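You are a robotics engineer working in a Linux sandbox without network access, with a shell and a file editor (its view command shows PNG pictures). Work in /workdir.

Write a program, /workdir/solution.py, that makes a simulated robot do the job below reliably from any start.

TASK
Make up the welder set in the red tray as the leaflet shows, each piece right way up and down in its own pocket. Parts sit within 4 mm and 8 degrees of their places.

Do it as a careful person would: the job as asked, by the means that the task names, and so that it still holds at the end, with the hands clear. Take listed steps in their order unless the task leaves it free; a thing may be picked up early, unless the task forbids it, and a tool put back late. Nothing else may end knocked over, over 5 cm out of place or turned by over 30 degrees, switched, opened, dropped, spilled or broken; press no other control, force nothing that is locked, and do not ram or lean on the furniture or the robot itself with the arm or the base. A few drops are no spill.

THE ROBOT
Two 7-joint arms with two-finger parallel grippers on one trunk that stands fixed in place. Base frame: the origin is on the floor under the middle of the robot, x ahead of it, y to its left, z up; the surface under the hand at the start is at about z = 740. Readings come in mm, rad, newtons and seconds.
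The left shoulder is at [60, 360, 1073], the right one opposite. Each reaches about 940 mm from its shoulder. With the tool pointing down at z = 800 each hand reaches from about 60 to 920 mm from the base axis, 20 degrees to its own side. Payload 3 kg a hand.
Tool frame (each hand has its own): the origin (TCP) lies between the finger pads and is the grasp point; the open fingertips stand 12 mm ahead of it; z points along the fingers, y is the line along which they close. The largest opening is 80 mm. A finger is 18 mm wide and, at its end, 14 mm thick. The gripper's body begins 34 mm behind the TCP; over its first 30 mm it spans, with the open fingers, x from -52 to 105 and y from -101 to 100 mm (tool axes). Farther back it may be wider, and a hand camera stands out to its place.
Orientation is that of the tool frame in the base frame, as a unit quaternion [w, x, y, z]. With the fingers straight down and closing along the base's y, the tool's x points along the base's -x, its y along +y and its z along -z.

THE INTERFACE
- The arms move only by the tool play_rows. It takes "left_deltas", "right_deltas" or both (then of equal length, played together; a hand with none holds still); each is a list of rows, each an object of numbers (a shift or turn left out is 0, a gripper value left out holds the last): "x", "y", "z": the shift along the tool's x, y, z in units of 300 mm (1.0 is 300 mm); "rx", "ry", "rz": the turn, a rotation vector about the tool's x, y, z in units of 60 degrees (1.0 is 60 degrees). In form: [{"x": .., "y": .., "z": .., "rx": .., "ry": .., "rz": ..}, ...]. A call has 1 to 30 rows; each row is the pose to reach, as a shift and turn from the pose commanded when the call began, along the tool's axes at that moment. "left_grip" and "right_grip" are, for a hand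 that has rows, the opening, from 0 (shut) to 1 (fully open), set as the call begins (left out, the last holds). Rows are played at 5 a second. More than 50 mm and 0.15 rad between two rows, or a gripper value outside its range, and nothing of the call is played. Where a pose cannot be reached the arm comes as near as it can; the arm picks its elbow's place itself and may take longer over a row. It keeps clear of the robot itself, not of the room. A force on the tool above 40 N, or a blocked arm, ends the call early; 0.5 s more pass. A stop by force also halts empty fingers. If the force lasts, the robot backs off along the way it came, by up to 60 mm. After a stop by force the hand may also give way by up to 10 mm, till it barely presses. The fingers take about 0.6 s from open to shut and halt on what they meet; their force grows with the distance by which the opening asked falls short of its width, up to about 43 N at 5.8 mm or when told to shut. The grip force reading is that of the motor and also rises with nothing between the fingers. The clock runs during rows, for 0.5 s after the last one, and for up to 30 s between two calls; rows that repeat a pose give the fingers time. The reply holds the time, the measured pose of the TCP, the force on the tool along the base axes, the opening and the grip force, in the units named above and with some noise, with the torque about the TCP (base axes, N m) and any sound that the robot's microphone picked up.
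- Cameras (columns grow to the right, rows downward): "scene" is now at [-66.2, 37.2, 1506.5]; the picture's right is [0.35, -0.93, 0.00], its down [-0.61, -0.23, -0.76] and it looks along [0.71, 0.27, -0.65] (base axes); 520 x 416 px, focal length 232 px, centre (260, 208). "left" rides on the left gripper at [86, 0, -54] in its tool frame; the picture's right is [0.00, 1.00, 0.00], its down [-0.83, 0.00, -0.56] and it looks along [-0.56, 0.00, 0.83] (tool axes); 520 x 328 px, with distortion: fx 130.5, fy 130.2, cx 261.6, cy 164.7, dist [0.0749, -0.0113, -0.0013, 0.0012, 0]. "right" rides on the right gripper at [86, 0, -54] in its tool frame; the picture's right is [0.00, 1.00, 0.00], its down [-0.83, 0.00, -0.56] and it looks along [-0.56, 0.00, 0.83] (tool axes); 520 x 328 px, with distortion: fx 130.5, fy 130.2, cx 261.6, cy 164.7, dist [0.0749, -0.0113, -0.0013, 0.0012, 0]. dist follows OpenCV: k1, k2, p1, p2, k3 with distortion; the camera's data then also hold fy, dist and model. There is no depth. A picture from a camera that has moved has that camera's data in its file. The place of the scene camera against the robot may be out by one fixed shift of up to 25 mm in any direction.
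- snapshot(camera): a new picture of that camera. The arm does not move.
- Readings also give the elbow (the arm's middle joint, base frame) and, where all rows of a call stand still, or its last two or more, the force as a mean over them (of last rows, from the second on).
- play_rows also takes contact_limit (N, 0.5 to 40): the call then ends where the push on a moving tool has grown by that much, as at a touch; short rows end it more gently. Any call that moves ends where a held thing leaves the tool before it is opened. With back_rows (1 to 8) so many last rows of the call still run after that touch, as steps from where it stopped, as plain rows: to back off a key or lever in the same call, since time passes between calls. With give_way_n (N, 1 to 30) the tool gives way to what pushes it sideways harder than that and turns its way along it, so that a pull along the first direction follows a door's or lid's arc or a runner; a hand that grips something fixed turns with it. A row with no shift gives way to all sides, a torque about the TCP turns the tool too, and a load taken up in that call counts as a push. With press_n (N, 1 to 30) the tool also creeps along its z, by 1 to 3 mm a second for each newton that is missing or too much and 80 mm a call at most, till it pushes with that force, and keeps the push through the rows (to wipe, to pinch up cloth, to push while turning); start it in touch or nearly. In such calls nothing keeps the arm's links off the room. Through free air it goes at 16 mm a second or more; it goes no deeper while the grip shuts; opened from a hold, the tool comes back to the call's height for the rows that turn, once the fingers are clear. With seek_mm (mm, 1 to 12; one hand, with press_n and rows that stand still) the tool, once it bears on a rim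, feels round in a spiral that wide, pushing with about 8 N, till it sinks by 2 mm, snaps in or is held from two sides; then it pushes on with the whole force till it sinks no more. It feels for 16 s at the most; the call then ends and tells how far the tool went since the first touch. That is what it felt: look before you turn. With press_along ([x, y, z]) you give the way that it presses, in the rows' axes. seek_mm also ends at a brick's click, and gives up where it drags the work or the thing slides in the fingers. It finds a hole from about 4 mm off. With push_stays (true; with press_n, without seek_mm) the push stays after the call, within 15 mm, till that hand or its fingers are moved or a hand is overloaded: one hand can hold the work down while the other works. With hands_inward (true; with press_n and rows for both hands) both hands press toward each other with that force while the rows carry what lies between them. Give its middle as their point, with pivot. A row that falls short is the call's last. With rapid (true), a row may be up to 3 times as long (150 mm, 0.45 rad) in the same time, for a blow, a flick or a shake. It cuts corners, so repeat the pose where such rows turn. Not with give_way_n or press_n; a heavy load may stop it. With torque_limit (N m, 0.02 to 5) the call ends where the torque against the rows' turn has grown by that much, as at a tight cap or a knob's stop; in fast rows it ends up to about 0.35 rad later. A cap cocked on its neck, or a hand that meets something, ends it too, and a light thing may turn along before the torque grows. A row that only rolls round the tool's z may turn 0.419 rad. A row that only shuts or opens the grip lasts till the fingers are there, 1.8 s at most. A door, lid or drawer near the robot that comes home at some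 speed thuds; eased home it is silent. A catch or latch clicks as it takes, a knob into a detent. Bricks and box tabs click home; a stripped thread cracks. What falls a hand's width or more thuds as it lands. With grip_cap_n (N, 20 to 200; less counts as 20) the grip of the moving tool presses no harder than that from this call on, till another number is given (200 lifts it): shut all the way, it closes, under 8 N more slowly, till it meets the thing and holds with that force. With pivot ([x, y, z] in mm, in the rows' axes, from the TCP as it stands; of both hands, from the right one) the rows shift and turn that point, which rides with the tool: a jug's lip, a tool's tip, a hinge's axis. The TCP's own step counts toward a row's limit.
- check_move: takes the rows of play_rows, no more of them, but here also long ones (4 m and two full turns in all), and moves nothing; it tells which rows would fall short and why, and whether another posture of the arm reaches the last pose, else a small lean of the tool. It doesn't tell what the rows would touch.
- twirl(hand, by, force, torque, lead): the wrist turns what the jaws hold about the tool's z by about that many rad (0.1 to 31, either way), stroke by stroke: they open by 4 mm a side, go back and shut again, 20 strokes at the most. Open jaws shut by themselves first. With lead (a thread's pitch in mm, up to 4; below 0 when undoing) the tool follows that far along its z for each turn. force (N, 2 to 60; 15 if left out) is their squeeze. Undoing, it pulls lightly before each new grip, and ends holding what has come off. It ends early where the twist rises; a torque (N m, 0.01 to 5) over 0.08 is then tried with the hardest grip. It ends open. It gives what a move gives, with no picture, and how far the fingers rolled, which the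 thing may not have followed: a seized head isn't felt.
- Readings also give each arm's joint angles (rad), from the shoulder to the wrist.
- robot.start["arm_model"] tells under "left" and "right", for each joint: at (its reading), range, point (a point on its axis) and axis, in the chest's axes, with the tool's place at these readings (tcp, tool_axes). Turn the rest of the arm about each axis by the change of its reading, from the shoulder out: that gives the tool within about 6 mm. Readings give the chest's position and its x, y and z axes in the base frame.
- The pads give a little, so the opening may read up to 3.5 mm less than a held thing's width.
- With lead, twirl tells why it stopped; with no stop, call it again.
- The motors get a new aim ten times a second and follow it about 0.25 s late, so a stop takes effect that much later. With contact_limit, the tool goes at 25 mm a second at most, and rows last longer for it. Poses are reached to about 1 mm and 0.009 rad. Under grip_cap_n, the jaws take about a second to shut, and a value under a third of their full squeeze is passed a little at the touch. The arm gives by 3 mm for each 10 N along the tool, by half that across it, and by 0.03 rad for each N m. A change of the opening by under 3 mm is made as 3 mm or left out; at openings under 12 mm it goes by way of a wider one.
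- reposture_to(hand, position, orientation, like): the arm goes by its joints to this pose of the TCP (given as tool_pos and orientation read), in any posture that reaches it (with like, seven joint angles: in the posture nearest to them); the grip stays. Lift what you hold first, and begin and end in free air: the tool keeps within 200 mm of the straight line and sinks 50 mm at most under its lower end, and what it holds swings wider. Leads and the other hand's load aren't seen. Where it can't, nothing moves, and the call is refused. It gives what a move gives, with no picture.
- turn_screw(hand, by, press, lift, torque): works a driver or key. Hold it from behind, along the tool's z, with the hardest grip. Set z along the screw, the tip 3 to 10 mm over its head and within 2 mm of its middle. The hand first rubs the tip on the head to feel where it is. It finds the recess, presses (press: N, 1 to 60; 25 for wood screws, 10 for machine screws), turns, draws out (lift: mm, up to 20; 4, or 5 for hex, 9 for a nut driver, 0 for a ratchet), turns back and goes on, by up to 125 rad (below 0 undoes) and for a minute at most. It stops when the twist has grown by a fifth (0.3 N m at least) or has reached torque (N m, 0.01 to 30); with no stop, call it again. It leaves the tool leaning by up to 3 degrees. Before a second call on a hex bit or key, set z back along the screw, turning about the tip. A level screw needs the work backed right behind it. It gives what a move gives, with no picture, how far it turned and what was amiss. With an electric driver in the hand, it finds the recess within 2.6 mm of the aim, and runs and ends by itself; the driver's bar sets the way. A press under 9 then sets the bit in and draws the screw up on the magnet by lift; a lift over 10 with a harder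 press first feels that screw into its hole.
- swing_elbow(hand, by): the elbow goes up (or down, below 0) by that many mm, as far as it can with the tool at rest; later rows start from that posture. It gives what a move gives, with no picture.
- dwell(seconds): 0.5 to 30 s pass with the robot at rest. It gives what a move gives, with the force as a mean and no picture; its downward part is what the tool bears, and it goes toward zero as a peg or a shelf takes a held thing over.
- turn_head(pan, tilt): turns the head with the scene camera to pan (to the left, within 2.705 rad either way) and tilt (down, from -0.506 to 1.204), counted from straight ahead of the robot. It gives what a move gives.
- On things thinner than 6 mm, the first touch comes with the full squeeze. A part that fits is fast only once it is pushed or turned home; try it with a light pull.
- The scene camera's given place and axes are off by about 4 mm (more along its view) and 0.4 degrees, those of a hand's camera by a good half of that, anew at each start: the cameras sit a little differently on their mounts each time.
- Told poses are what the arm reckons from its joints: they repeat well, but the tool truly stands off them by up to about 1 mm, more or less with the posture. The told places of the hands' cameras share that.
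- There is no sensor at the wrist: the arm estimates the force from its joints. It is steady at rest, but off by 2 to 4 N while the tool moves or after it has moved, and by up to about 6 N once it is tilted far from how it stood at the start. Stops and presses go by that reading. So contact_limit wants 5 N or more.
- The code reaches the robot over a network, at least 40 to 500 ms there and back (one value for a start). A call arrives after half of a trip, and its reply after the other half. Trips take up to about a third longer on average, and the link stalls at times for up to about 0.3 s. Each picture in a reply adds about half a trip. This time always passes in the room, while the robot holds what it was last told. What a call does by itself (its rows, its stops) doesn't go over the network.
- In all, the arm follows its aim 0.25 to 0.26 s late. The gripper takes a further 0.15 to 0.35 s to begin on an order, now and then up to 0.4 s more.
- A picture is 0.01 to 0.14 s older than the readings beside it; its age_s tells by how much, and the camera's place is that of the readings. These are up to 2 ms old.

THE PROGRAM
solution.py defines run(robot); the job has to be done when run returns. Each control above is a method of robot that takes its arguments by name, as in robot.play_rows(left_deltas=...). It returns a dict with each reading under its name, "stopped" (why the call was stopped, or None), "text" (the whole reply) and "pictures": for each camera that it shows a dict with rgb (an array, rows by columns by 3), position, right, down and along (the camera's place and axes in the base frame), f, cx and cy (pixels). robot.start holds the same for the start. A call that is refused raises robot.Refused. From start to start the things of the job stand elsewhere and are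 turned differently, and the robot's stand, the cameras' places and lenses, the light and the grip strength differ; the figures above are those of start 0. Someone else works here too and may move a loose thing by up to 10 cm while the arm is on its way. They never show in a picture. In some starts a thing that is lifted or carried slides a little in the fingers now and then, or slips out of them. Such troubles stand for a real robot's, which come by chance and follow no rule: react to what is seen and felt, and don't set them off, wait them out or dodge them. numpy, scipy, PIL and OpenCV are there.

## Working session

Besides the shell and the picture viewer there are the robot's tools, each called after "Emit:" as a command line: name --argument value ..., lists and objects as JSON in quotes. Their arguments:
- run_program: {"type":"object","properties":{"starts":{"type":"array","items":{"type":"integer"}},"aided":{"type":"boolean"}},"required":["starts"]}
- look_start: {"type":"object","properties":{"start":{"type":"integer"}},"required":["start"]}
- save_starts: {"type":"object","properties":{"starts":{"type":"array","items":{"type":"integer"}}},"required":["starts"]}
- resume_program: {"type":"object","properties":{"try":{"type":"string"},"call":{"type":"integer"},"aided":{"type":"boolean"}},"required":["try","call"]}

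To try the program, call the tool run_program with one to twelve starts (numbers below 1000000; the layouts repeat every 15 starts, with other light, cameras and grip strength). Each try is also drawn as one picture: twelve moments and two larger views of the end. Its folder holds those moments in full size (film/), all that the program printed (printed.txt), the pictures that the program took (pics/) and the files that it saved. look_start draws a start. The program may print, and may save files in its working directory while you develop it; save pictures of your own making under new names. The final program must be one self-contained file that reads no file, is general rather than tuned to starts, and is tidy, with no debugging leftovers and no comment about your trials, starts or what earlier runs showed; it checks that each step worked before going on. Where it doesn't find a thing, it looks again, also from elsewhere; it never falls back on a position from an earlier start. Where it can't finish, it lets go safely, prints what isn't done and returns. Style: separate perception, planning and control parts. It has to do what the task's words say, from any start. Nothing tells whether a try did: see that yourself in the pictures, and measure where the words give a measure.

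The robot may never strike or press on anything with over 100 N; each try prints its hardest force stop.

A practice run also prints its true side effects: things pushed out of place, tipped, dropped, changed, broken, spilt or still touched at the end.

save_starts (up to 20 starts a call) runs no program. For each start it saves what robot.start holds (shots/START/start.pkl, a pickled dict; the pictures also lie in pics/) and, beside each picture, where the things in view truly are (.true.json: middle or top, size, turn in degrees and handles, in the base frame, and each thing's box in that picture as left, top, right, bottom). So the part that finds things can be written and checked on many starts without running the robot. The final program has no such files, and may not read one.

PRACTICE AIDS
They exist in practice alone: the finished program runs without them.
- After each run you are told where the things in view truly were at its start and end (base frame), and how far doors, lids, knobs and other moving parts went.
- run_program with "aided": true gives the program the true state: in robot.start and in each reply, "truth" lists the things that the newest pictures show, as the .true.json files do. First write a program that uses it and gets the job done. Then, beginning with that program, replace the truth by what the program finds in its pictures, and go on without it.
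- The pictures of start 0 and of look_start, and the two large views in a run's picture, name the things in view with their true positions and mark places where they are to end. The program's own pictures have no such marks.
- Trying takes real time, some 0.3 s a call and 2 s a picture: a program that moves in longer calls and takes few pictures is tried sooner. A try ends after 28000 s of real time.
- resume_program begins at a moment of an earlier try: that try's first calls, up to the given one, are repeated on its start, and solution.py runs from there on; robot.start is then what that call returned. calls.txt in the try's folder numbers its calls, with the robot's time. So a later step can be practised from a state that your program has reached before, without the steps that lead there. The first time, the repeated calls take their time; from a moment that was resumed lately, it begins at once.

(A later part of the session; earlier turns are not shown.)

```bash
cd /workdir; cat src/20_view.py
```

```text
# ======================================================================================
# Perception, 1: pictures, and fitting a shape's edges to them
# ======================================================================================

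COLOURS = ("paper", "table", "red", "green", "blue", "yellow", "dark")


def told_pose(picture):
    axes = np.array([picture[axis] for axis in ("right", "down", "along")], float).T
    return posed(Rotation.from_matrix(axes).as_matrix(), np.array(picture["position"]))


class Camera:
    """What is learnt about the hand camera while the program runs."""

    def __init__(self, mount):
        self.mount = mount              # its told pose in the tool's frame
        self.correction = np.eye(4)     # from its told pose to its true one
        self.slack = 6.0                # how far that may still be out
        self.table_colour = np.ones(3)


@lru_cache(maxsize=2)
def pixel_rays(rows, columns, focal, centre, distortion):
    """The direction in the camera's axes along which each pixel looks."""
    pixels = np.mgrid[:columns, :rows].T.reshape(-1, 1, 2).astype(float)
    matrix = np.array([(focal[0], 0, centre[0]), (0, focal[1], centre[1]), (0, 0, 1)])
    flat = cv2.undistortPoints(pixels, matrix, np.array(distortion)).reshape(rows, columns, 2)
    return np.dstack([flat, np.ones((rows, columns))]).astype(np.float32)


class View:
    """One picture of the hand camera, with the pose and opening of the hand."""

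    def __init__(self, picture, camera, opening):
        self.camera, self.opening = camera, opening
        self.rgb = cv2.GaussianBlur(np.asarray(picture["rgb"], np.float32), (0, 0), 0.6)
        self.focal = (picture["f"], picture.get("fy", picture["f"]))
        self.centre = (picture["cx"] - 0.5, picture["cy"] - 0.5)
        self.distortion = tuple(picture.get("dist", np.zeros(5)))
        self.told = told_pose(picture)
        self.tool = self.told @ inverse(camera.mount)

    @property
    def pose(self):
        return self.told @ self.camera.correction

    @property
    def rays(self):
        return pixel_rays(*self.rgb.shape[:2], self.focal, self.centre, self.distortion)

    @cached_property
    def clear(self):
        """The pixels that are off the picture's border and do not show the gripper."""
        mount = self.camera.mount @ self.camera.correction
        rays = self.rays @ mount[:3, :3].T
        slopes = rays[..., 1:] / np.minimum(rays[..., :1], -1e-3)
        margin = 1.5 + self.camera.slack
        hidden = np.zeros(rays.shape[:2], bool)
        for x in (9.0, 3.0, -3.0, -9.0):
            y, z = np.moveaxis(mount[1:3, 3] + slopes * (x - mount[0, 3]), -1, 0)
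            outward = abs(y) - self.opening / 2
            thickness = 14 + 12 * np.clip((-z - 4) / 17, 0, 1)
            hidden |= (z < 11 + margin) & (outward > -margin) & (outward < thickness + margin)
            hidden |= z < -32 + margin
        return np.pad(~hidden[4:-4, 4:-4], 4)

    @cached_property
    def labels(self):
        """For each pixel the number of its colour in COLOURS, or -1 where it is not clear."""
        red, green, blue = np.moveaxis((self.rgb + 2) / self.camera.table_colour, -1, 0)
        tests = {
            "red": red > 1.6 * green,
            "green": (green > 1.8 * red) & (green > 1.2 * blue),
            "blue": (blue > 2.4 * red) & (blue > 0.5),
            "yellow": (green > 1.7 * blue) & (green > 0.5),
            "dark": (green < 0.33) | ((green < 0.85) & (blue > 1.17 * red)),
            "table": (abs(np.log(blue / red) - 0.02) < 0.24) & (abs(np.log(green / red)) < 0.16),
        }
        labels = np.select(list(tests.values()), [COLOURS.index(name) for name in tests], 0)
        return np.where(self.clear, labels, -1).astype(np.int8)

    @cached_property
    def bare(self):
        """The pixels that surely show the table."""
        return ndimage.binary_erosion(self.labels == COLOURS.index("table"), np.ones((3, 3)))

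    def forget_masks(self):
        for name in ("clear", "labels", "bare"):
            self.__dict__.pop(name, None)

    def project(self, points):
        """Pixels of points; those far outside the lens's field land outside the picture."""
        local = apply(inverse(self.pose), points)
        x, y = (local[:, :2] / np.maximum(local[:, 2:], 1e-3)).T
        k1, k2, p1, p2, k3 = self.distortion
        r2 = np.minimum(x * x + y * y, 5.0)
        gain = 1 + r2 * (k1 + r2 * (k2 + r2 * k3))
        bent = np.c_[x * gain + 2 * p1 * x * y + p2 * (r2 + 2 * x * x),
                     y * gain + 2 * p2 * x * y + p1 * (r2 + 2 * y * y)]
        return np.where(r2[:, None] < 5.0, bent * self.focal + self.centre, -1e3)

    def read(self, image, points):
        """An image's values at the pixels nearest to points."""
        last = np.array(image.shape[1::-1]) - 1
        columns, rows = np.clip(self.project(points) + 0.5, 0, last).astype(int).T
        return image[rows, columns]

    def colours(self, pixels):
        """White-balanced colours at pixels; the table is about (1, 1, 1)."""
        rows, columns = pixels[..., 1], pixels[..., 0]
        planes = [ndimage.map_coordinates(self.rgb[..., k], [rows, columns], order=1,
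                                          mode="nearest") for k in range(3)]
        return np.stack(planes, -1) / self.camera.table_colour

    def sees(self, points, covers=(), backdrops=True):
        """Which points are in the picture, clear of the gripper and of the given bodies.

        Bodies behind the points count too, unless `backdrops` is false.
        """
        seen = self.read(self.clear, points)
        for body in covers:
            if seen.any() and bounds_meet(self, points, body):
                hidden = self.overlaps(points, body, 1.5)
                seen &= ~(hidden & (backdrops | (self.ranges(points) > self.ranges(body).min())))
        return seen

    def cover(self, bodies):
        """The pixels within the silhouettes of convex bodies."""
        mask = np.zeros(self.rgb.shape[:2], np.uint8)
        for body in bodies:
            if len(body) < 20:
                body = np.vstack([body + share * (body - other) for other in body
                                  for share in (-0.1, -0.3, -0.5)])
            pixels = self.project(body)
            pixels = pixels[pixels[:, 0] > -999].round().astype(np.int32)
            if len(pixels):
                cv2.fillConvexPoly(mask, cv2.convexHull(pixels), 1)
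        return mask > 0

    def ranges(self, points):
        return np.linalg.norm(points - self.pose[:3, 3], axis=1)

    def flatten(self, points):
        """Central projection onto a level plane, where silhouettes are easy to find."""
        rays = points - self.pose[:3, 3]
        drop = np.maximum(-rays[:, 2:], 5.0)
        return rays[:, :2] / drop, drop[:, 0]

    def silhouette(self, body):
        """Indices of a convex body's corners along its silhouette, anticlockwise from above."""
        return cv2.convexHull(self.flatten(body)[0].astype(np.float32), returnPoints=False)[:, 0]

    def overlaps(self, points, body, margin):
        """Which points lie within the margin of a convex body's silhouette."""
        corners = self.flatten(body)[0][self.silhouette(body)]
        sides = np.roll(corners, -1, axis=0) - corners
        normals = sides[:, ::-1] * (1, -1) / (np.linalg.norm(sides, axis=1)[:, None] + 1e-12)
        flat, drop = self.flatten(points)
        beyond = flat @ normals.T - np.sum(corners * normals, axis=1)
        return beyond.max(axis=1, initial=-np.inf) * drop < margin


@dataclass
class Edges:
    """Edge measurements along a shape's outline."""
    points: np.ndarray      # on the shape
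    slopes: np.ndarray      # pixels that the edge moves outward for each mm a point moves
    misses: np.ndarray      # pixels that the picture's edge lies further out
    found: np.ndarray       # whether the picture has an edge there at all


def outline_points(view, outline, pose):
    """Points along an outline's silhouette, and the direction it runs in at each."""
    bodies = [apply(pose, body) for body in outline.bodies]
    eye = view.pose[:3, 3]
    points, tangents = [], []
    for body in bodies:
        corners = body[view.silhouette(body)]
        sides = np.roll(corners, -1, axis=0) - corners
        marks = np.r_[0, np.cumsum(np.linalg.norm(np.cross(sides, eye - corners), axis=1)
                                   / np.sum((eye - corners) ** 2, axis=1))] * view.focal[0]
        count = int(np.clip(marks[-1] / 2.0, 10, 250))
        places = (np.arange(count) + 0.5) * marks[-1] / count
        side = np.searchsorted(marks, places) - 1
        share = (places - marks[side]) / (marks[side + 1] - marks[side])
        along = corners[side] + sides[side] * share[:, None]
        keep = np.ones(count, bool)
        for other in bodies:
            if other is not body and bounds_meet(view, body, other):
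                keep &= ~view.overlaps(along, other, 0.5)
        if outline.facing is not None:
            sight = eye - along
            keep &= sight @ (pose[:3, :3] @ outline.facing) > 0.3 * np.linalg.norm(sight, axis=1)
        points.append(along[keep])
        tangents.append(sides[side][keep])
    tangents = np.vstack(tangents)
    return np.vstack(points), tangents / np.linalg.norm(tangents, axis=1)[:, None]


def bounds_meet(view, a, b):
    a, b = view.flatten(a)[0], view.flatten(b)[0]
    return np.all(a.min(axis=0) <= b.max(axis=0)) and np.all(b.min(axis=0) <= a.max(axis=0))


def measure_edges(view, shape, pose, reach, covers=(), floor=-np.inf):
    """Looks for each outline of a shape within `reach` pixels of where the pose puts it."""
    places = np.arange(-reach - 0.5, reach + 0.51, 0.5)
    offsets = places[1:-1]
    parts = []
    for outline in shape.outlines:
        points, tangents = outline_points(view, outline, pose)
        seen = view.sees(points, covers, outline.facing is None) & (points[:, 2] > floor)
        for body in shape.others:
            seen[seen] = ~view.overlaps(points[seen], apply(pose, body), 0.0)
        points, tangents = points[seen], tangents[seen]
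        pixels = view.project(points)
        jacobian = np.stack([view.project(points + 0.01 * axis) - pixels
                             for axis in np.eye(3)], axis=2) / 0.01
        along = np.einsum("nij,nj->ni", jacobian, tangents)
        normals = along[:, ::-1] * (-1, 1) / (np.linalg.norm(along, axis=1)[:, None] + 1e-12)
        profiles = view.colours(pixels[:, None] + normals[:, None] * places[:, None])
        profiles = np.max([profiles @ mix for mix in CONTRAST[outline.colour]], axis=0)
        rise = profiles[:, 2:] - profiles[:, :-2]
        peaks = (rise[:, 1:-1] >= rise[:, :-2]) & (rise[:, 1:-1] > rise[:, 2:])
        merit = peaks * rise[:, 1:-1] * np.exp(-0.5 * (offsets[1:-1] / reach) ** 2)
        best = merit.argmax(axis=1) + 1
        before, peak, after = (rise[np.arange(len(best)), best + k] for k in (-1, 0, 1))
        fine = np.clip(0.25 * (after - before) / np.maximum(2 * peak - before - after, 1e-6),
                       -0.25, 0.25)
        parts.append((points, np.einsum("ni,nij->nj", normals, jacobian), offsets[best] + fine,
                      merit.max(axis=1) > 0.035))
    return Edges(*(np.concatenate(column) for column in zip(*parts)))


def edge_equations(edges, frame):
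    """How each edge moves when its point moves by a twist in the axes of a frame."""
    levers = edges.points - frame[:3, 3]
    return np.c_[edges.slopes @ frame[:3, :3], np.cross(levers, edges.slopes) @ frame[:3, :3]]


def solve_robustly(equations, misses, spread, offset, scale):
    """The step that best closes the misses, with outliers played down and a prior."""
    change = np.zeros(len(spread))
    prior = 1 / np.maximum(spread, 1e-7) ** 2
    for _ in range(5):
        weights = 1 / (1 + ((misses - equations @ change) / scale) ** 2)
        weighted = equations.T * weights
        change = np.linalg.solve(weighted @ equations + np.diag(prior),
                                 weighted @ misses - prior * offset)
    return change


@dataclass
class Fit:
    pose: np.ndarray
    score: float        # the share of the outline in view that has an edge right on it
    count: int          # of outline points in view


LYING_FLAT = np.array([30, 30, 0, 0, 0, 0.5])


def fit_shape(shape, views, pose, spread=LYING_FLAT, reach=6.0, frame=None, covers=(),
              floor=-np.inf):
    """Moves a shape, by twists in the axes of `frame`, until its edges meet the pictures'.

    `spread` tells how far each of the six may go; the frame is level and at the shape
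    unless given.
    """
    frame = shift(*pose[:3, 3]) if frame is None else frame
    twist, fitted = np.zeros(6), pose
    for span in np.geomspace(reach, 2.0, 3).round().tolist() + [2.0, 2.0]:
        edges = [measure_edges(view, shape, fitted, span, covers, floor) for view in views]
        moved = shift(*frame[:3, :3] @ twist[:3]) @ frame
        equations = np.vstack([edge_equations(e, moved)[e.found] for e in edges])
        misses = np.concatenate([e.misses[e.found] for e in edges])
        change = solve_robustly(equations, misses, spread, twist, span / 5)
        twist += change
        fitted = frame @ step(twist) @ inverse(frame) @ pose
    count = sum(len(e.found) for e in edges)
    score = np.sum(np.exp(-0.5 * ((misses - equations @ change) / 0.6) ** 2)) / max(count, 1)
    return Fit(fitted, score, count)


def colour_share(views, piece, pose, covers, floor=-np.inf):
    """How much of what the views should show of a piece above a floor has its colour."""
    bodies = [apply(pose, body).clip((-np.inf, -np.inf, floor))
              for body in piece.shape.outlines[0].bodies]
    labels = np.concatenate([
        view.labels[ndimage.binary_erosion(view.cover(bodies)) & view.clear & ~view.cover(covers)]
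        for view in views])
    return np.sum(labels == COLOURS.index(piece.colour)) / max(len(labels), 1)


def calibrate(camera, views, tray, covers=()):
    """Finds the camera's true place on the hand from views of the tray; gives the tray's pose."""
    spread = np.array([5, 5, 5, 0.01, 0.01, 0.01, 30, 30, 0.4, 0, 0, 0.5])
    for span in (5.0, 3.0, 2.0, 2.0):
        edges = [measure_edges(view, TRAY, tray, span, covers) for view in views]
        equations = np.vstack([
            np.c_[-edge_equations(e, view.pose), edge_equations(e, tray)][e.found]
            for e, view in zip(edges, views)])
        misses = np.concatenate([e.misses[e.found] for e in edges])
        offset = np.r_[twist_of(camera.correction), 0, 0, tray[2, 3] - TABLE_Z, 0, 0, 0]
        change = solve_robustly(equations, misses, spread, offset, span / 5)
        camera.correction = camera.correction @ step(change[:6])
        tray = tray @ step(change[6:])
    camera.slack = 1.0
    for view in views:
        view.forget_masks()
    return tray
```

```bash
cd /workdir; cat src/25_find.py src/26_stray.py src/27_check.py
```

```text
# ======================================================================================
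# Perception, 2: finding things, and mapping what else stands on the table
# ======================================================================================

CELL = 3.0
GRID_ORIGIN = np.array([150.0, -330.0])
GRID_SHAPE = (300, 490)
GRID = GRID_ORIGIN + CELL * np.stack(np.indices(GRID_SHAPE), -1)
TALLEST = 280.0


def cells_of(points):
    """Indices into the table's grid."""
    cells = np.clip((points[:, :2] - GRID_ORIGIN) / CELL + 0.5, 0, np.array(GRID_SHAPE) - 1)
    return tuple(cells.astype(int).T)


def footprint(bodies, origin=GRID_ORIGIN, size=GRID_SHAPE):
    """The cells under convex bodies."""
    mask = np.zeros(size, np.uint8)
    for body in bodies:
        corners = ((body[:, :2] - origin) / CELL * 16)[:, ::-1].round().astype(np.int32)
        cv2.fillConvexPoly(mask, cv2.convexHull(corners), 1, shift=4)
    return mask > 0


def widen(mask, by):
    return cv2.distanceTransform(np.uint8(~mask), cv2.DIST_L2, 5) * CELL <= by


def table_colour(views):
    """The commonest colour in front of the arm."""
    points = np.array([(x, y, TABLE_Z) for x in range(300, 760, 10) for y in range(0, 900, 10)])
    return np.median(np.vstack([view.read(view.rgb, points[view.sees(points)])
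                                for view in views]), axis=0)


def evidence(views, colour, z):
    """For each cell, how well the views agree (up to 1) that there is this colour at height z.

    It is negative where they see through to the table or the tray.
    """
    points = np.c_[GRID.reshape(-1, 2), np.full(GRID[..., 0].size, z)]
    labels = np.array([view.read(view.labels, points) for view in views])
    wanted = labels == COLOURS.index(colour)
    through = labels == COLOURS.index("table")
    if colour not in ("red", "paper"):
        through |= labels == COLOURS.index("red")
    votes = (wanted.sum(0) - 1.5 * through.sum(0)) / np.maximum((labels >= 0).sum(0), 1)
    return np.clip(votes, -0.5, 1).reshape(GRID_SHAPE).astype(np.float32)


def candidates(shape, votes, table, count):
    """The poses on the table at which a shape's footprint best matches the evidence, best first."""
    bodies = shape.outlines[0].bodies
    radius = np.hypot(*np.vstack(bodies).T[:2]).max()
    half = int(radius / CELL) + 6
    peaks = []
    for yaw in np.linspace(0, shape.period, int(shape.period * radius / 9) + 1, endpoint=False):
        inside = footprint([apply(turn(z=yaw), body) for body in bodies], -half * CELL,
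                           (2 * half + 1,) * 2)
        ring = widen(inside, 13) & ~widen(inside, 3)
        pattern = np.float32(inside / inside.sum() - ring / ring.sum())
        match = cv2.GaussianBlur(cv2.filter2D(votes.clip(0), -1, pattern), (0, 0), 1.0)
        tops = np.argwhere((match == cv2.dilate(match, np.ones((7, 7)))) & (match > 0.08))
        peaks += [(match[i, j], shift(*GRID[i, j], table) @ turn(z=yaw)) for i, j in tops]
    poses = []
    for _, pose in sorted(peaks, key=lambda peak: -peak[0]):
        if all(distance(pose, other) > max(radius / 2, 24) or angle_between(pose, other) > 0.7
               for other in poses):
            poses.append(pose)
            if len(poses) == count:
                break
    return poses


def nearest_views(views, pose, count=4):
    point = pose[None, :3, 3]
    showing = [view for view in views if view.sees(point)[0]] or views
    return sorted(showing, key=lambda view: distance(view.pose, pose))[:count]


class World:
    """What is known about the table and the things on it."""

    def __init__(self):
        self.tray = None
        self.leaflet = None
        self.loose = {}         # the pose of each piece that is found but not in its pocket
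        self.lost = {}          # where each piece that has gone astray was last
        self.seated = []
        self.failed_grasps = []
        self.clutter = np.zeros(GRID_SHAPE, np.float32)     # heights of all else
        self.front_edge = GRID_ORIGIN[0]

    @property
    def table(self):
        return self.tray[2, 3]

    def enter(self, piece, pose):
        self.lost.pop(piece, None)
        self.loose[piece] = pose
        self.clutter[widen(footprint(piece.shape.bodies_at(pose)), 15)] = 0

    def lose(self, piece, near):
        self.loose.pop(piece, None)
        self.seated = [other for other in self.seated if other is not piece]
        self.lost[piece] = np.array(near[:3])

    def block(self, bodies, height):
        """Notes that something unknown stands under these bodies."""
        self.clutter = np.maximum(self.clutter, np.float32(height * widen(footprint(bodies), 25)))

    def tick_off(self, piece):
        self.loose.pop(piece, None)
        self.lost.pop(piece, None)
        self.seated.append(piece)

    def bodies(self, but=None):
        """Those of the leaflet and of the pieces, but for one."""
        poses = {piece: seat(piece, self.tray) for piece in self.seated} | self.loose
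        bodies = [] if self.leaflet is None else LEAFLET.bodies_at(self.leaflet)
        return bodies + [body for piece, pose in poses.items() if piece is not but
                         for body in piece.shape.bodies_at(pose)]


class Relief:
    """The heights of the table, the tray with its pockets, and the known things but one."""

    PITCH = CELL / 2
    ORIGIN = GRID_ORIGIN - PITCH / 2

    def __init__(self, world, but=None):
        self.heights = np.full(np.multiply(GRID_SHAPE, 2), world.table, np.float32)
        self.stamp(TRAY.bodies_at(world.tray)[0], np.maximum)
        for rim, depth in POCKETS:
            floor = np.vstack([rim - (0, 0, depth), rim * (1, 1, 0)])
            self.stamp(apply(world.tray, floor), lambda old, new: np.where(new > 0, new, old))
        for body in world.bodies(but):
            self.stamp(body, np.maximum)

    def stamp(self, body, merge):
        (i, j), (k, m) = self.cells(body).min(axis=0), self.cells(body).max(axis=0) + 1
        spots = self.ORIGIN + self.PITCH * np.mgrid[i:k, j:m].reshape(2, -1).T
        drops = pierce(body, np.c_[spots, np.full(len(spots), 2000.0)], -np.array([UP]))
        self.heights[i:k, j:m] = merge(self.heights[i:k, j:m], 2000 - drops.reshape(k - i, m - j))

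    def cells(self, points):
        last = np.array(self.heights.shape) - 1
        return np.clip((points[..., :2] - self.ORIGIN) / self.PITCH + 0.5, 0, last).astype(int)

    def disc(self, radius):
        half = int(radius / self.PITCH)
        return np.uint8(np.hypot(*np.mgrid[-half:half + 1, -half:half + 1]) * self.PITCH <= radius)


def find_tray(views, table, least_score):
    poses = candidates(TRAY, evidence(views, "red", table + 20), table, 4)
    fits = [fit_shape(TRAY, nearest_views(views, pose, 6), pose) for pose in poses]
    fits = [fit for fit in fits if fit.score > least_score]
    return max(fits, key=lambda fit: fit.score).pose if fits else None


def find_leaflet(views, tray):
    """The leaflet stands behind the tray and faces the robot."""
    votes = evidence(views, "paper", TABLE_Z + 12)
    votes *= np.linalg.norm(GRID - tray[:2, 3], axis=-1) < 560
    poses = candidates(LEAFLET, votes, tray[2, 3], 6)
    poses = [pose if pose[:2, 1] @ pose[:2, 3] > 0 else pose @ turn(z=np.pi) for pose in poses]
    fits = [fit_shape(LEAFLET, nearest_views(views, pose, 6), pose, reach=8) for pose in poses]
    fits = [fit for fit in fits if fit.score > 0.25 and fit.count > 200]
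    return max(fits, key=lambda fit: fit.score).pose if fits else None


def sightings(world, views, pieces):
    """For each of some pieces of one kind, its fits wherever it might stand on the table."""
    covers = world.bodies()
    height = np.mean([piece.middle[2] for piece in pieces])
    votes = evidence(views, pieces[0].colour, world.table + height)
    surrounded = ~widen(~widen(votes < -0.4, 75), 72)
    in_reach = np.linalg.norm(GRID - SHOULDER[:2], axis=-1) < 960
    votes *= surrounded & in_reach & ~footprint(covers + TRAY.bodies_at(world.tray))
    fits = {piece: [] for piece in pieces}
    for piece in pieces:
        for pose in candidates(piece.shape, votes, world.table, 2 * len(pieces) + 5):
            fit = fit_shape(piece.shape, nearest_views(views, pose), pose, covers=covers)
            fit.score *= min(1, fit.count / 40)
            fits[piece].append(fit)
    return fits


def find_pieces(world, views):
    """Enters the pieces that stand on the table; each thing seen is one piece at most."""
    for kind in ("welder", "tape", "marker", "stand", "die"):
        group = [piece for piece in PIECES if piece.kind == kind]
        spots, best = [], {}
        for row, fits in enumerate(sightings(world, views, group).values()):
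            for fit in sorted(fits, key=lambda fit: -fit.score):
                if all(distance(fit.pose, spot) > 22 for spot in spots):
                    spots.append(fit.pose)
                column = np.argmin([distance(fit.pose, spot) for spot in spots])
                best.setdefault((row, column), fit)
        scores = np.zeros((len(group), len(spots)))
        for index, fit in best.items():
            scores[index] = max(fit.score - 0.42, 0)
        for row, column in zip(*linear_sum_assignment(-scores)):
            if scores[row, column] > 0:
                world.enter(group[row], levelled(group[row], best[row, column].pose, world.table))


def shadow(view, points, z):
    """Where the lines of sight through points meet the level z."""
    eye = view.pose[:3, 3]
    return eye[:2] + view.flatten(points)[0] * (eye[2] - z)


def map_clutter(world, views):
    """Enters the heights at which no view sees through, away from the known things.

    Such a place counts if it is joined to the table or hides bare table from two views.
    """
    def solid(cells, height):
        points = np.c_[GRID[cells], np.full(cells.sum(), world.table + height)]
        found = cells.copy()
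        found[cells] = ~np.any([view.read(view.bare, points) for view in views], axis=0)
        return found

    known = world.bodies() + TRAY.bodies_at(world.tray)
    unknown = ~widen(footprint(known), 15)
    standing = solid(unknown, 3)
    in_sight = [~widen(footprint([shadow(view, body, world.table) for body in known]) | standing, 9)
                for view in views]
    heights = np.zeros(GRID_SHAPE, np.float32)
    for height in np.r_[3:40:4, 40:TALLEST:12]:
        cells = solid(unknown if height < 70 else standing, height)
        standing &= cells
        points = np.c_[GRID[cells], np.full(cells.sum(), world.table + height)]
        witnesses = np.sum([view.sees(points) & bare[cells_of(shadow(view, points, world.table))]
                            for view, bare in zip(views, in_sight)], axis=0)
        cells[cells] = witnesses >= 2
        heights[cells | standing] = height + (4 if height < 40 else 12)
    edge = np.argmax((heights == 0).mean(axis=1) > 0.4)
    heights[:edge + 8] = 0
    world.clutter, world.front_edge = ndimage.grey_opening(heights, (2, 2)), GRID[edge, 0, 0]


# ======================================================================================
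# Perception, 3: finding a piece that has gone astray, however it lies
# ======================================================================================

class Traces:
    """What some views show of a colour that the known things do not account for."""

    def __init__(self, world, views, colour):
        self.world, self.views, self.relief = world, views, Relief(world)
        self.ground = cv2.erode(self.relief.heights, self.relief.disc(3.0))
        self.images = [self.weigh(view, colour) for view in views]

    def weigh(self, view, colour):
        """Each pixel's say on points above the tray's top, and on those that it may hide."""
        known = ndimage.binary_dilation(view.cover(self.world.bodies()))
        mine = ndimage.binary_closing(view.labels == COLOURS.index(colour), iterations=2)
        past = view.clear & ~mine & ~known
        say = (mine & ~known) - cv2.distanceTransform(np.uint8(past), cv2.DIST_L2, 3).clip(0, 5)
        return np.dstack([say, np.where(view.labels == COLOURS.index("red"), 0, say)])

    def support(self, points):
        """How well points agree, up to 1, with being on such a thing."""
        flat = points.reshape(-1, 3)
        says = np.mean([view.read(image, flat) for view, image in zip(self.views, self.images)], 0)
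        sunk = self.ground[tuple(self.relief.cells(flat).T)] - flat[:, 2] - 1.5
        low = flat[:, 2] < self.world.table + TRAY_TOP + 1
        return (np.where(low, says[:, 1], says[:, 0]) - sunk.clip(0, 10)).reshape(points.shape[:-1])

    def heaps(self, spot, size):
        """The middles of the things of about this size near a spot, likeliest first."""
        ranges = np.linalg.norm(GRID - spot[:2], axis=-1)
        near = (ranges < 260) & (GRID[..., 0] > self.world.front_edge + 10)
        levels = self.world.table + np.arange(5, 90, 6)
        mass = np.zeros(GRID_SHAPE + levels.shape, np.float32)
        for index, z in enumerate(levels):
            mass[near, index] = self.support(np.c_[GRID[near], np.full(near.sum(), z)]).clip(0) ** 2
        mass = cv2.GaussianBlur(mass, (0, 0), 0.4 * size / CELL)
        total = mass.sum(axis=-1) * np.where(self.world.clutter > 0, 0.3, 1)
        peaks = map(tuple, np.argwhere((total == ndimage.maximum_filter(total, 9)) & (total > 0.1)))
        return [np.r_[GRID[at], np.average(levels, weights=mass[at])]
                for at in sorted(peaks, key=lambda at: (ranges[at] + 150) / total[at])]


@lru_cache(maxsize=None)
def probe_points(piece):
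    """Points spread over the main bodies of a piece, and the same a little way outside."""
    bodies, dice = piece.shape.outlines[0].bodies, np.random.default_rng(0)
    sizes = np.array([ConvexHull(body).area for body in bodies])
    points, outward = [], []
    for body, count in zip(bodies, (56 * sizes / sizes.sum()).astype(int) + 1):
        a, b = dice.choice(body, count), dice.choice(body, count)
        points.append(a + (b - a) * dice.uniform(-0.5, 0.5, (count, 1)).clip(0))
        rays = dice.normal(size=(count, 3)) * np.ptp(body, axis=0)
        rays /= np.linalg.norm(rays, axis=1, keepdims=True)
        starts = body.mean(axis=0) + 200 * rays
        outward.append(starts - rays * (pierce(body, starts, -rays)[:, None] - 4))
    return np.vstack(points), np.vstack(outward)


def rough_poses(traces, piece, heap):
    """Poses about a heap in which a piece fills the traces well, best first."""
    dice = np.random.default_rng(0)
    centre = probe_points(piece)[0].mean(axis=0)
    probes = np.array(probe_points(piece)) - centre
    squares = np.mean(probes[0] ** 2, axis=0)
    levers = 1.5 * np.sqrt(squares.sum() - squares)

    def merit(turns, places):
        points = np.einsum("nij,spj->snpi", turns.as_matrix(), probes) + places[:, None]
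        inside, outside = traces.support(points)
        return np.mean(inside - outside.clip(0) ** 2, axis=1)

    turns = Rotation.from_quat(dice.normal(size=(4000, 4)) * (
        (0.15, 0.15, 1, 1) if piece.kind == "welder" else 1))
    places = heap + dice.normal(size=(4000, 3)) * (3 + np.array([0.2, 0.2, 0.03]) * piece.radius)
    best = np.argsort(-merit(turns, places))[:160]
    turns, places, rows = turns[best], places[best], np.arange(len(best))
    for stride in np.geomspace(6, 1, 16):
        steps = dice.normal(size=(8, len(rows), 6)) * stride * (np.arange(8) > 0)[:, None, None]
        steps = steps.reshape(-1, 6)
        turns = turns[np.tile(rows, 8)] * Rotation.from_rotvec(steps[:, 3:] / levers)
        places = np.tile(places, (8, 1)) + 0.6 * steps[:, :3]
        merits = merit(turns, places)
        best = merits.reshape(8, -1).argmax(axis=0) * len(rows) + rows
        turns, places, merits = turns[best], places[best], merits[best]
    poses = []
    for pose in (posed(turns.as_matrix(), places) @ shift(*-centre))[np.argsort(-merits)]:
        if len(poses) < 14 and not any(alike(piece, pose, other) for other in poses):
            poses.append(pose)
    return poses


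def alike(piece, a, b):
    """Whether a piece looks much the same in two poses."""
    _, along, up = np.diag(a[:3, :3].T @ b[:3, :3])
    cosine = up if piece.is_round else abs(along) if piece.kind == "marker" else min(up, abs(along))
    return cosine > np.cos(22 * DEG) and separation(piece, a, b) < 7


def separation(piece, a, b):
    return np.linalg.norm(apply(a, piece.middle) - apply(b, piece.middle))


def best_fit(world, views, piece, poses):
    """The best fit of a piece that any of some poses at one place leads to, with either end up."""
    def ranked_fits(poses):
        fits = [fit_shape(piece.shape, views, pose, np.array([8, 8, 8, 0.3, 0.3, 0.3]), 4.0,
                          shift(*apply(pose, piece.middle)), world.bodies()) for pose in poses]
        return sorted(fits, key=lambda fit: (0.25 - fit.score) * fit.count)

    flip = shift(*piece.middle) @ turn(y=np.pi) @ shift(*-piece.middle)
    fits = ranked_fits(poses)
    fits = ranked_fits([fit.pose @ way for fit in fits[:4] for way in (np.eye(4), flip)])
    return ranked_fits([fit.pose for fit in fits[:3]])[0]


def find_stray(world, views, piece, spot):
    """The likeliest fit of a piece near a spot; a tumbled one counts less among the clutter."""
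    traces = Traces(world, views, piece.colour)
    starts = [rough_poses(traces, piece, heap)
              for heap in traces.heaps(spot, min(piece.radius, 35))[:3]]
    starts += [[fit.pose] for fit in sightings(world, views, [piece])[piece] if fit.score > 0.42]
    fits = [best_fit(world, views, piece, poses) for poses in starts]
    for fit in fits:
        fit.score *= min(1, fit.count / 60)
        fit.score -= max(0.6 - colour_share(views, piece, fit.pose, world.bodies()), 0)
        fit.pose = levelled(piece, fit.pose, world.table)
        if not stands_flat(fit.pose) and world.clutter[cells_of(apply(fit.pose, [piece.middle]))]:
            fit.score -= 0.2
    return max(fits, key=lambda fit: fit.score, default=Fit(shift(*spot), 0.0, 0))


def likeliest_stray(world, views, spot):
    """The lost piece that the views show best, and its fit."""
    fits = {piece: find_stray(world, views, piece, spot) for piece in world.lost}
    return max(fits.items(), key=lambda item: item[1].score)


# ======================================================================================
# Perception, 4: close looks that check a step
# ======================================================================================

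def refit(view, piece, pose, covers, reach=8.0):
    """Fits a piece that rests as before, but may have been pushed along."""
    spread = LYING_FLAT * (1, 1, 1, 1, 1, not piece.is_round)
    return fit_shape(piece.shape, [view], pose, spread, reach, covers=covers)


def held_pose(view, piece, pose, covers):
    """A gripped piece's pose in the tool's frame, or None if the view does not show it there.

    Seen from so near and at a slant, it looks half a millimetre further off than it is.
    """
    fit = refit(view, piece, pose, covers, 4.0)
    return shift(x=0.5) @ inverse(view.tool) @ fit.pose if fit.score > 0.25 else None


def identify(world, view, piece):
    """The loose piece that fits best where this one is thought to stand, and its fit."""
    pose, covers = world.loose[piece], world.bodies(piece)
    fits = {other: refit(view, other, pose, covers) for other in world.loose
            if other.kind == piece.kind}
    return max(fits.items(), key=lambda item: item[1].score + 0.15 * (item[0] is piece))


def has_gone(view, piece, pose):
    """Whether the view shows bare table where a piece should be."""
    cores = [0.6 * body[::2] + 0.4 * body.mean(axis=0) for body in piece.shape.outlines[0].bodies]
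    points = apply(pose, np.vstack(cores))
    points = points[view.sees(points) & (view.ranges(points) < 330)]
    return len(points) > 5 and view.read(view.bare, points).mean() > 0.45


def notice_changes(world, views):
    for piece, pose in list(world.loose.items()):
        if any(has_gone(view, piece, pose) for view in views):
            world.lose(piece, pose[:3, 3])


def follow_tray(world, views, covers=()):
    """Finds where the tray has slid or been moved to; tells whether the views showed it."""
    fit = fit_shape(TRAY, views, world.tray, reach=4.0, covers=world.bodies() + list(covers))
    if fit.count < 100:
        return False
    pose = fit.pose if fit.score > 0.33 else find_tray(views, world.table, 0.33)
    if pose is not None:
        world.tray = pose
    return pose is not None


def is_seated(world, views, piece):
    """Whether the views show a piece in its pocket, and better right down than on the rim."""
    pose, covers, rim = seat(piece, world.tray), world.bodies(piece), world.table + TRAY_TOP
    if colour_share(views, piece, pose, covers, rim) < 0.3:
        return False
    spread = np.array([1, 1, 0.7, 0.012, 0.1 if piece.kind == "marker" else 0.012, 0.01])
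    down, *perched = [fit_shape(piece.shape, views, way, spread, 3.0, way, covers, rim + 1)
                      for way in [pose] + [pose @ perch for perch in perches(piece)]]
    return down.score > max(0.43, 0.05 + max(fit.score for fit in perched))


def surface_points(view, piece, held):
    """The points of a held piece that the view shows, in the tool's frame."""
    bodies = [apply(held, body) for body in piece.shape.outlines[0].bodies]
    mask = view.cover([apply(view.tool, body) for body in bodies])
    eye = inverse(view.tool) @ view.pose
    rays = view.rays[ndimage.binary_erosion(mask & view.clear)] @ eye[:3, :3].T
    rays = rays[::len(rays) // 1200 + 1]
    depths = np.min([pierce(body, eye[None, :3, 3], rays) for body in bodies], axis=0)
    return eye[:3, 3] + (rays * depths[:, None])[np.isfinite(depths)]


def texture(view, piece, point_sets):
    """The fine pattern of light and dark at each set of points, as a unit vector."""
    mix = CONTRAST[piece.colour][0]
    image = np.float32(view.rgb / view.camera.table_colour @ mix)
    relief = np.tanh((image - cv2.GaussianBlur(image, (0, 0), 2.0)) / 0.05)
    pixels = np.float32([view.project(points) for points in point_sets])
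    values = cv2.remap(relief, pixels, None, cv2.INTER_LINEAR)
    values -= values.mean(axis=1, keepdims=True)
    return values / (np.linalg.norm(values, axis=1, keepdims=True) + 1e-9)


def slide_between(before, after, piece, held):
    """How a held piece has sunk and swung between the pads, in the tool's frame; None if not."""
    points = surface_points(before, piece, held)
    pattern = texture(before, piece, [apply(before.tool, points)])[0]
    sags, swings = np.array(list(product(np.arange(0, 15, 0.5), np.arange(-24, 25, 2) * DEG))).T
    slides = [shift(*-sag * after.tool[2, :3]) @ turn(y=swing) for sag, swing in zip(sags, swings)]
    matches = texture(after, piece, [apply(after.tool @ way, points) for way in slides]) @ pattern
    best = np.argmax(matches - 0.1 * (sags > 1) - 0.13 * (swings != 0) - 0.2 * abs(swings))
    return slides[best] if sags[best] > 1 or swings[best] else None
```

```bash
cd /workdir; cat dev/ed.py dev/hook.py dev/inject.py dev/lib.py dev/t_plan.py dev/t_tumble.py dev/two.sh
```

```text
def sub(f,a,b):
    f='/workdir/'+f; s=open(f).read(); assert s.count(a)==1,(f,s.count(a),a); open(f,'w').write(s.replace(a,b))
def between(f,a,b,new):
    """replace from the start of a up to (not including) b; b=None: to the end"""
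    f='/workdir/'+f; s=open(f).read(); assert s.count(a)==1,(f,a); i=s.index(a); j=len(s) if b is None else s.index(b,i+1); open(f,'w').write(s[:i]+new+s[j:])


# ---- development logging (not part of the final build)
import pickle, sys, time, traceback
np.set_printoptions(precision=1, suppress=True, linewidth=200)
LOG, TRUTH, LINES = [], {}, []
WORD = {20: 'twenty', 25: 'twenty-five', 32: 'thirty-two', 40: 'forty'}
JOB = []
def truename(p):
    if p.kind == 'die':
        n, _, k, _ = p.name.split(); return f'{WORD[int(n)]} millimetre {k} die'
    return {'tape': 'round tape measure', 'marker': 'wax marker', 'stand': 'welder stand', 'welder': 'tested pipe welder'}[p.kind]
def note(*a):
    t = JOB[0].arm.reply.get('clock', 0) if JOB else 0
    LINES.append(f'{t:7.1f} ' + ' '.join(str(x) for x in a))
_print = print
def print(*a):
    note('PRINT', *a); _print(f'{JOB[0].arm.reply["clock"]:.0f}', *a)
def stack():
    f = sys._getframe(2); n = []
    while f:
        if 'self' in f.f_locals and isinstance(f.f_locals['self'], Job) and f.f_code.co_name not in ('advance', 'put_down'): n.append(f.f_code.co_name)
        f = f.f_back
    return '/'.join(n[::-1][1:])
def packed(p):
    ok, b = cv2.imencode('.jpg', np.ascontiguousarray(np.asarray(p['rgb'])[..., ::-1]), [cv2.IMWRITE_JPEG_QUALITY, 97, cv2.IMWRITE_JPEG_SAMPLING_FACTOR, cv2.IMWRITE_JPEG_SAMPLING_FACTOR_444])
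    return {**p, 'rgb': b.tobytes()}
class Spy:
    def __init__(s, r): s.r, s.start, s.Refused = r, r.start, r.Refused
    def __getattr__(s, name):
        def call(**k):
            r = getattr(s.r, name)(**k)
            if name == 'snapshot':
                a = JOB[0].arm; ld = JOB[0].load; w = JOB[0].world
                LOG.append(dict(tag=stack(), pic=packed(r['pictures']['left']), tool=a.pose, opening=a.opening, truth=r.get('truth'), clock=a.reply['clock'], piece=CUR[0],
                                held=ld.grasp.held if ld else None, tray=w.tray, seated=[PIECES.index(p) for p in w.seated], loose={PIECES.index(p): q for p, q in w.loose.items()},
                                lost={PIECES.index(p): q for p, q in w.lost.items()}))
                for t in r.get('truth', []): TRUTH[t['name']] = t
                t = CUR[0] is not None and [t for t in r.get('truth', []) if t['name'] == truename(PIECES[CUR[0]])]
                note('  look', len(LOG) - 1, stack(), (t[0]['centre'], t[0]['yaw'], t[0]['tilt'], 'in tool', apply(inverse(a.pose), t[0]['centre'])) if t else '')
            elif 'left_tool_pos' in r:
                st = stances_of(measured_pose(r, 'left'))
                note('   ', name, len(k.get('left_deltas', [])), {a: b for a, b in k.items() if 'deltas' not in a}, st[:3], st[3:] / DEG, 'F', r['left_contact_force'], 'M', r['left_moment'], 'o', r['left_opening'], 'J', np.array(r['left_joint angles']), r['stopped'] or '')
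            return r
        return call
CUR = [None]
def _wrap(name, show):
    f = globals()[name]
    def g(*a, **k):
        r = f(*a, **k); show(r, *a, **k); return r
    globals()[name] = g
def _fit(r, shape, views, pose, *a, **k):
    who = sys._getframe(2).f_code.co_name
    if who == '<listcomp>': who = sys._getframe(3).f_code.co_name
    if who in ('refit', 'follow_tray', 'is_seated'):
        d = twist_of(inverse(shift(*pose[:3, 3])) @ r.pose @ inverse(pose) @ shift(*pose[:3, 3]))
        note('      fit', who, [p.name for p in PIECES if p.shape is shape], f'{r.score:.2f}', r.count, d[:3], d[3:] / DEG)
_wrap('fit_shape', _fit)
_wrap('plan_taking', lambda r, w, p, *a: r[0] and note('PLAN', p.name, f'{r[0].cost:.1f}', r[1], stances_of(r[0].tool) / (1, 1, 1, DEG, DEG, DEG), 'open', r[0].opening))
_wrap('slide_between', lambda r, *a: r is not None and note('SLIDE', twist_of(r) / (1, 1, 1, DEG, DEG, DEG)))
def _method(name, show):
    f = getattr(Job, name)
    def g(s, *a, **k):
        show(s, *a, **k); return f(s, *a, **k)
    setattr(Job, name, g)
_method('insert', lambda s, p: note('INSERT drop', round(float(p.drop), 1), 'cost', round(float(p.cost), 1)))
_method('set_down', lambda s, p: note('SETDOWN', p.goal[:3, 3], 'tilt', round(tilt_of(p.goal) / DEG), 'drop', round(float(p.drop), 1)))
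_method('search', lambda s, p: note('SEARCH', p.name, s.world.lost[p]))
_wrap('find_pieces', lambda r, w, v: note('FOUND', {p.name: w.loose[p][:3, 3] if p in w.loose else None for p in PIECES}))
def _stray(r, w, v, p, spot):
    t = TRUTH.get(truename(p))
    note('STRAY', p.name, len(v), 'views', f'{r.score:.2f}/{r.count}', apply(r.pose, (p.corners.min(0) + p.corners.max(0)) / 2), 'tilt', round(tilt_of(r.pose) / DEG), 'TRUE', t and (t['centre'], t['tilt']))
_wrap('find_stray', _stray)
_wrap('is_seated', lambda r, w, v, p: note('SEATED' if r else 'NOT SEATED', p.name, len(v)))
_put_in, _init, _run = Job.put_in, Job.__init__, run
def put_in(s, piece):
    CUR[0] = PIECES.index(piece); note('=====', piece.name); return _put_in(s, piece)
def init(s, robot): _init(s, robot); JOB[:] = [s]
Job.put_in, Job.__init__ = put_in, init
def run(robot):
    try:
        _run(Spy(robot))
    except Exception:
        _print(traceback.format_exc()[-900:]); note(traceback.format_exc())
    finally:
        c, w = JOB[0].arm.camera, JOB[0].world
        pickle.dump(dict(log=LOG[:330], mount=c.mount, corr=c.correction, table=c.table_colour, truth=TRUTH, leaflet=w.leaflet, clutter=w.clutter, front=w.front_edge), open('log.pkl', 'wb'))
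        open('trace.txt', 'w').write('\n'.join(LINES))


# ---- development only: lets pieces fall on purpose, to exercise the recovery
RNG, DROPPED = [], set()
_insert = Job.insert
def insert(s, placing):
    if not RNG: RNG.append(np.random.default_rng(int(abs(s.arm.robot.start['left_tool_pos'][0] * 1000 + s.arm.robot.start['right_tool_pos'][1] * 10))))
    rng, p, arm, w = RNG[0], s.load.piece, s.arm, s.world
    if p not in DROPPED:
        DROPPED.add(p)
        if rng.random() < CHANCE.get(p.kind, 0.5):
            tool = s.load.tool_for(placing.goal)
            back = (arm.aim[:3, 3] - tool[:3, 3]) * (1, 1, 0); far = np.linalg.norm(back); back /= far
            tilted = rng.random() < 0.3 and p.kind != 'welder'
            d = min(rng.choice([rng.uniform(8, 30), rng.uniform(30, 170)]) + 120 * tilted, far)
            s.carry(shift(*back * (d + 15)) @ tool)
            if tilted:
                arm.rise(45); st = stances_of(arm.aim)
                st[4:] = (0, 48 * DEG) if p.kind != 'stand' else (35 * DEG, 0)
                arm.glide(st)
            note('INJECT', p.name, 'tilted' * int(tilted), 'short by', round(d), 'height', round(float(s.load.pose_at(arm.aim)[2, 3] - w.table)))
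            wide, arm.hold = arm.hold + 14, None
            arm.play([shift(*-back * k * 8) @ arm.aim for k in (1, 2, 3)], wide)
            raise Setback('INJECTED drop')
    return _insert(s, placing)
CHANCE = {'welder': 0.6, 'stand': 0.8, 'marker': 0.7, 'tape': 0.7}
Job.insert = insert
_say = _print
_print = lambda *a: None if 'INJECTED' in str(a) else _say(*a)
_whole = run
def run(robot):
    _whole(robot)
    raise SystemError('development build with deliberate drops')
import os,glob,pickle,re,sys,time
exec(''.join(open(f).read() for f in sorted(glob.glob('/workdir/src/*.py'))),globals())
np.set_printoptions(precision=2,suppress=True,linewidth=200)
MOUNT=shift(86.2,0,-54.1); MOUNT[:3,:3]=np.array([[0,1,0],[-.8265,0,-.5629],[-.5629,0,.8265]]).T
def mkview(p,cam,opening=80):
    v=View(p,cam,opening); v.raw=p['rgb']; return v
WORD={20:'twenty',25:'twenty-five',32:'thirty-two',40:'forty'}
def truename(p):
    if p.kind=='die':
        n,_,k,_=p.name.split(); return f'{WORD[int(n)]} millimetre {k} die'
    return {'tape':'round tape measure','marker':'wax marker','stand':'welder stand','welder':'tested pipe welder'}[p.kind]
def truepose(T,name):
    t=[t for t in T if t['name']==name]
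    return on_table(*t[0]['centre'][:2],t[0]['yaw']*DEG) if t else None
def draw(v,items,sc=3,covers=(),gamma=1.0,crop=None):
    im=cv2.resize((255*(v.raw[...,::-1]/255.)**gamma).astype(np.uint8),None,fx=sc,fy=sc,interpolation=cv2.INTER_CUBIC)
    for sh,po in items:
        e=measure_edges(v,sh,po,2.0,covers)
        for q,m,f in zip(v.project(e.points),e.misses,e.found):
            cv2.circle(im,tuple(int(round(a*8)) for a in (q+.5)*sc-.5),8,(255,255,0) if f and abs(m)<.7 else (0,255,255) if f else (255,0,255),-1,cv2.LINE_AA,3)
    if crop is not None:
        c=v.project(np.array([crop[0]],float))[0]; im=cv2.getRectSubPix(im,(crop[1]*sc,crop[2]*sc),tuple(map(float,c*sc)))
    return im[::-1,::-1].copy()
def sheet(ims,nc,path='/workdir/v/m1.png'):
    ims=list(ims)
    while len(ims)%nc: ims.append(ims[0]*0)
    cv2.imwrite(path,np.vstack([np.hstack(ims[i:i+nc]) for i in range(0,len(ims),nc)]))
def runmount(D):
    t=np.median([twist_of(inverse(MOUNT)@inverse(l['tool'])@told_pose(l['pic'])) for l in D['log'] if 'tool' in l],axis=0)
    return MOUNT@step(t)
def unpack(p):
    if isinstance(p['rgb'],bytes): p={**p,'rgb':cv2.imdecode(np.frombuffer(p['rgb'],np.uint8),1)[...,::-1]}
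    return p
def world_of(l,D):
    w=World(); w.tray=l['tray']; w.leaflet=D['leaflet']; w.clutter=D['clutter'].copy(); w.front_edge=D['front']; w.seated=[PIECES[i] for i in l['seated']]
    w.loose={PIECES[i]:p for i,p in l['loose'].items()}; w.lost={PIECES[i]:p for i,p in l.get('lost',{}).items()}; return w
def camera_of(D):
    cam=Camera(D['mount'] if 'mount' in D else runmount(D)); cam.correction=D['corr']; cam.table_colour=D['table']; cam.slack=1.0; return cam
def view_of(l,cam):
    p=unpack(l['pic']); v=View(p,cam,l['opening']); v.log=l; v.raw=p['rgb']; v.tag=l['tag']; v.truth=l.get('truth'); return v
def loadrun(path):
    D=pickle.load(open(f'/workdir/runs/{path}/log.pkl','rb')); cam=Camera(D['mount'] if 'mount' in D else runmount(D)); cam.correction=D['corr']; cam.table_colour=D['table']; cam.slack=1.0
    V=[]
    for l in D['log']:
        V.append(view_of(l,cam))
    return V,list(D['truth'].values()),cam
def ortho(v,pose,z,xs,ys,sc=4,mask=True,gamma=.7):
    X,Y=np.meshgrid(np.arange(xs[0],xs[1],1/sc)+.5/sc,np.arange(ys[1],ys[0],-1/sc)-.5/sc)
    P=apply(pose,np.c_[X.ravel(),Y.ravel(),np.full(X.size,z)])
    px=v.project(P).astype(np.float32).reshape(*X.shape,2)
    im=cv2.remap((255*(v.raw[...,::-1]/255.)**gamma).astype(np.uint8),px[...,0],px[...,1],cv2.INTER_CUBIC)
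    if mask: im[~v.sees(P).reshape(X.shape)]=0
    return im
def gridon(im,xs,ys,sc,st=10):
    im=im.copy()
    for x in range(int(np.ceil(xs[0]/st))*st,int(xs[1]),st):
        u=int((x-xs[0])*sc); im[:,u]=im[:,u]*.7+60; 
        if x%(2*st)==0: cv2.putText(im,str(x),(u+1,12),0,.4,(0,255,255),1)
    for y in range(int(np.ceil(ys[0]/st))*st+st*(ys[0]%st==0),int(ys[1]),st):
        u=int((ys[1]-y)*sc); im[u]=im[u]*.7+60
        if y%(2*st)==0: cv2.putText(im,str(y),(1,u-1),0,.4,(0,255,255),1)
    return im
def loadsurvey(s):
    D=pickle.load(open(glob.glob(f'/workdir/runs/00[67]_start{s}/log.pkl')[0],'rb')); log=D['log'] if isinstance(D,dict) else D
    cam=Camera(MOUNT); V=[mkview(l[2],cam) for l in log[1:7]]
    cam.table_colour=table_colour(V); return V,pickle.load(open('/workdir/dev/truths.pkl','rb'))[s],cam
PAL=np.array([(255,255,255),(110,140,160),(0,0,220),(0,200,0),(255,60,0),(0,230,230),(30,30,30),(120,0,120)],np.uint8)
from lib import *
part=int(sys.argv[1])
for s in list(map(int,sys.argv[2:]))[part::2]:
    V,T,cam=loadsurvey(s); w=World(); w.tray,w.leaflet,w.clutter=pickle.load(open(f'/workdir/dev/world{s}.pkl','rb'))[:3]; w.front_edge=215
    for p in PIECES: w.loose[p]=shift(z=w.table-740)@truepose(T,truename(p))
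    for p in PIECES:
        for k in range(3):
            t0=time.time(); g,fp=plan_taking(w,p,Obstacles(w))
            r=np.linalg.norm(w.loose[p][:2,3]-SHOULDER[:2])
            if g is None: print(s,'  NO PLAN',p.name,round(r)); break
            pose=w.loose.pop(p); ot=Obstacles(w); a=stances_of(g.tool)
            pl=fp and plan_placing(g,pocket_goals(w,p),ot)
            if not pl:
                assert not fp
                pl=next(q for q in (plan_placing(g,G,ot) for G in table_goals(w,p,ot,pose)) if q)
            tool=pl.goal@inverse(g.held); b=stances_of(tool)
            pts=np.vstack([hand_points(round(p.width)),apply(g.held,load_points(p))])
            R=plan_route(ot,g.tool,shift(z=p.depth)@tool,pts,13,w.table+44)
            det=np.linalg.norm(R[1][:2]-R[0][:2]); sw=wrap(yaw_of(g.tool@g.held)-yaw_of(pose))/DEG*(not p.is_round)
            if g.cost+pl.cost>9 or not fp or det>0 or p.kind in os.environ.get('V',''):
                print(s,f'{p.name[:12]:12s} r{r:4.0f} {"dir" if fp else "REL"} {g.cost:4.1f}+{pl.cost:4.1f}',(a[3:]/DEG).round().astype(int),f'sw {sw:.0f} o{g.opening} tip {g.tool[2,3]-12-w.table:.0f} ->',(b[3:]/DEG).round().astype(int),f'drop {pl.drop:.1f} up {R[0][2]-g.tool[2,3]:.0f} det {det:.0f} {time.time()-t0:.0f}s',flush=True)
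            if fp: break
            w.loose[p]=levelled(p,pl.goal,w.table)
        w.loose.pop(p,None); w.seated.append(p)
from lib import *
part=int(sys.argv[1]); rng=np.random.default_rng(5); k=-1
def world(s,upto):
    T=pickle.load(open('/workdir/dev/truths.pkl','rb'))[s]; w=World(); w.tray,w.leaflet,w.clutter,w.front_edge=pickle.load(open(f'/workdir/dev/world{s}.pkl','rb'))
    for i,p in enumerate(PIECES):
        if i<upto: w.seated.append(p)
        elif i>upto: w.loose[p]=shift(z=w.table-740)@truepose(T,truename(p))
    return w
for i,rolls in ((0,(90,180)),(3,(90,180)),(4,(97,180)),(7,(97,180)),(8,(90,180)),(10,(90,180)),(11,(180,))):
  for roll in rolls:
    for rep in range(2):
        k+=1; s=int(rng.integers(15)); seed=int(rng.integers(1000))
        if k%2!=part: continue
        r=np.random.default_rng(seed); w=world(s,i); p=PIECES[i]; O=Obstacles(w)
        while True:
            pose=shift(*(w.tray[:2,3]+r.uniform(-260,200,2)),w.table)@turn(z=r.uniform(0,6.3))@resting(p,roll*DEG)
            if O.lifts(pose[None],load_points(p))[0,0]<4 and pose[0,3]>330: break
        w.loose[p]=levelled(p,pose,w.table); out=[]
        for n in range(5):
            t0=time.time(); g,fp=plan_taking(w,p,Obstacles(w))
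            if g is None: out.append('NO PLAN'); break
            if fp: out.append('direct'); break
            pose=w.loose.pop(p); ot=Obstacles(w)
            pl=next(q for q in (plan_placing(g,G,ot) for G in table_goals(w,p,ot,pose)) if q)
            a,b=stances_of(g.tool),stances_of(pl.goal@inverse(g.held)); t=tilt_of(pl.goal)/DEG
            out.append(f'w{g.width:.0f} {g.cost:.0f}+{pl.cost:.0f} {(a[4:]/DEG).round().astype(int)}->{(b[4:]/DEG).round().astype(int)} t{t:.0f} {time.time()-t0:.0f}s')
            sgn=np.sign(pl.goal[2,0]); y=pl.goal[:3,1]; yaw=np.arctan2(y[1],y[0])-np.pi/2
            w.loose[p]=levelled(p,shift(*apply(pl.goal,p.middle)[:2],w.table)@turn(z=yaw)@resting(p,0 if t<40 else -sgn*90*DEG),w.table)
        print(k,s,p.name[:12],roll,' | '.join(out),flush=True)
#!/bin/bash
# dev/two.sh script args: runs parts 0 and 1 side by side
export OMP_NUM_THREADS=1; cd /workdir/dev; s=$1; shift
python3 $s 0 "$@" > /tmp/a.txt 2>&1 & python3 $s 1 "$@" > /tmp/b.txt 2>&1; wait; sort -n -s /tmp/a.txt /tmp/b.txt
```

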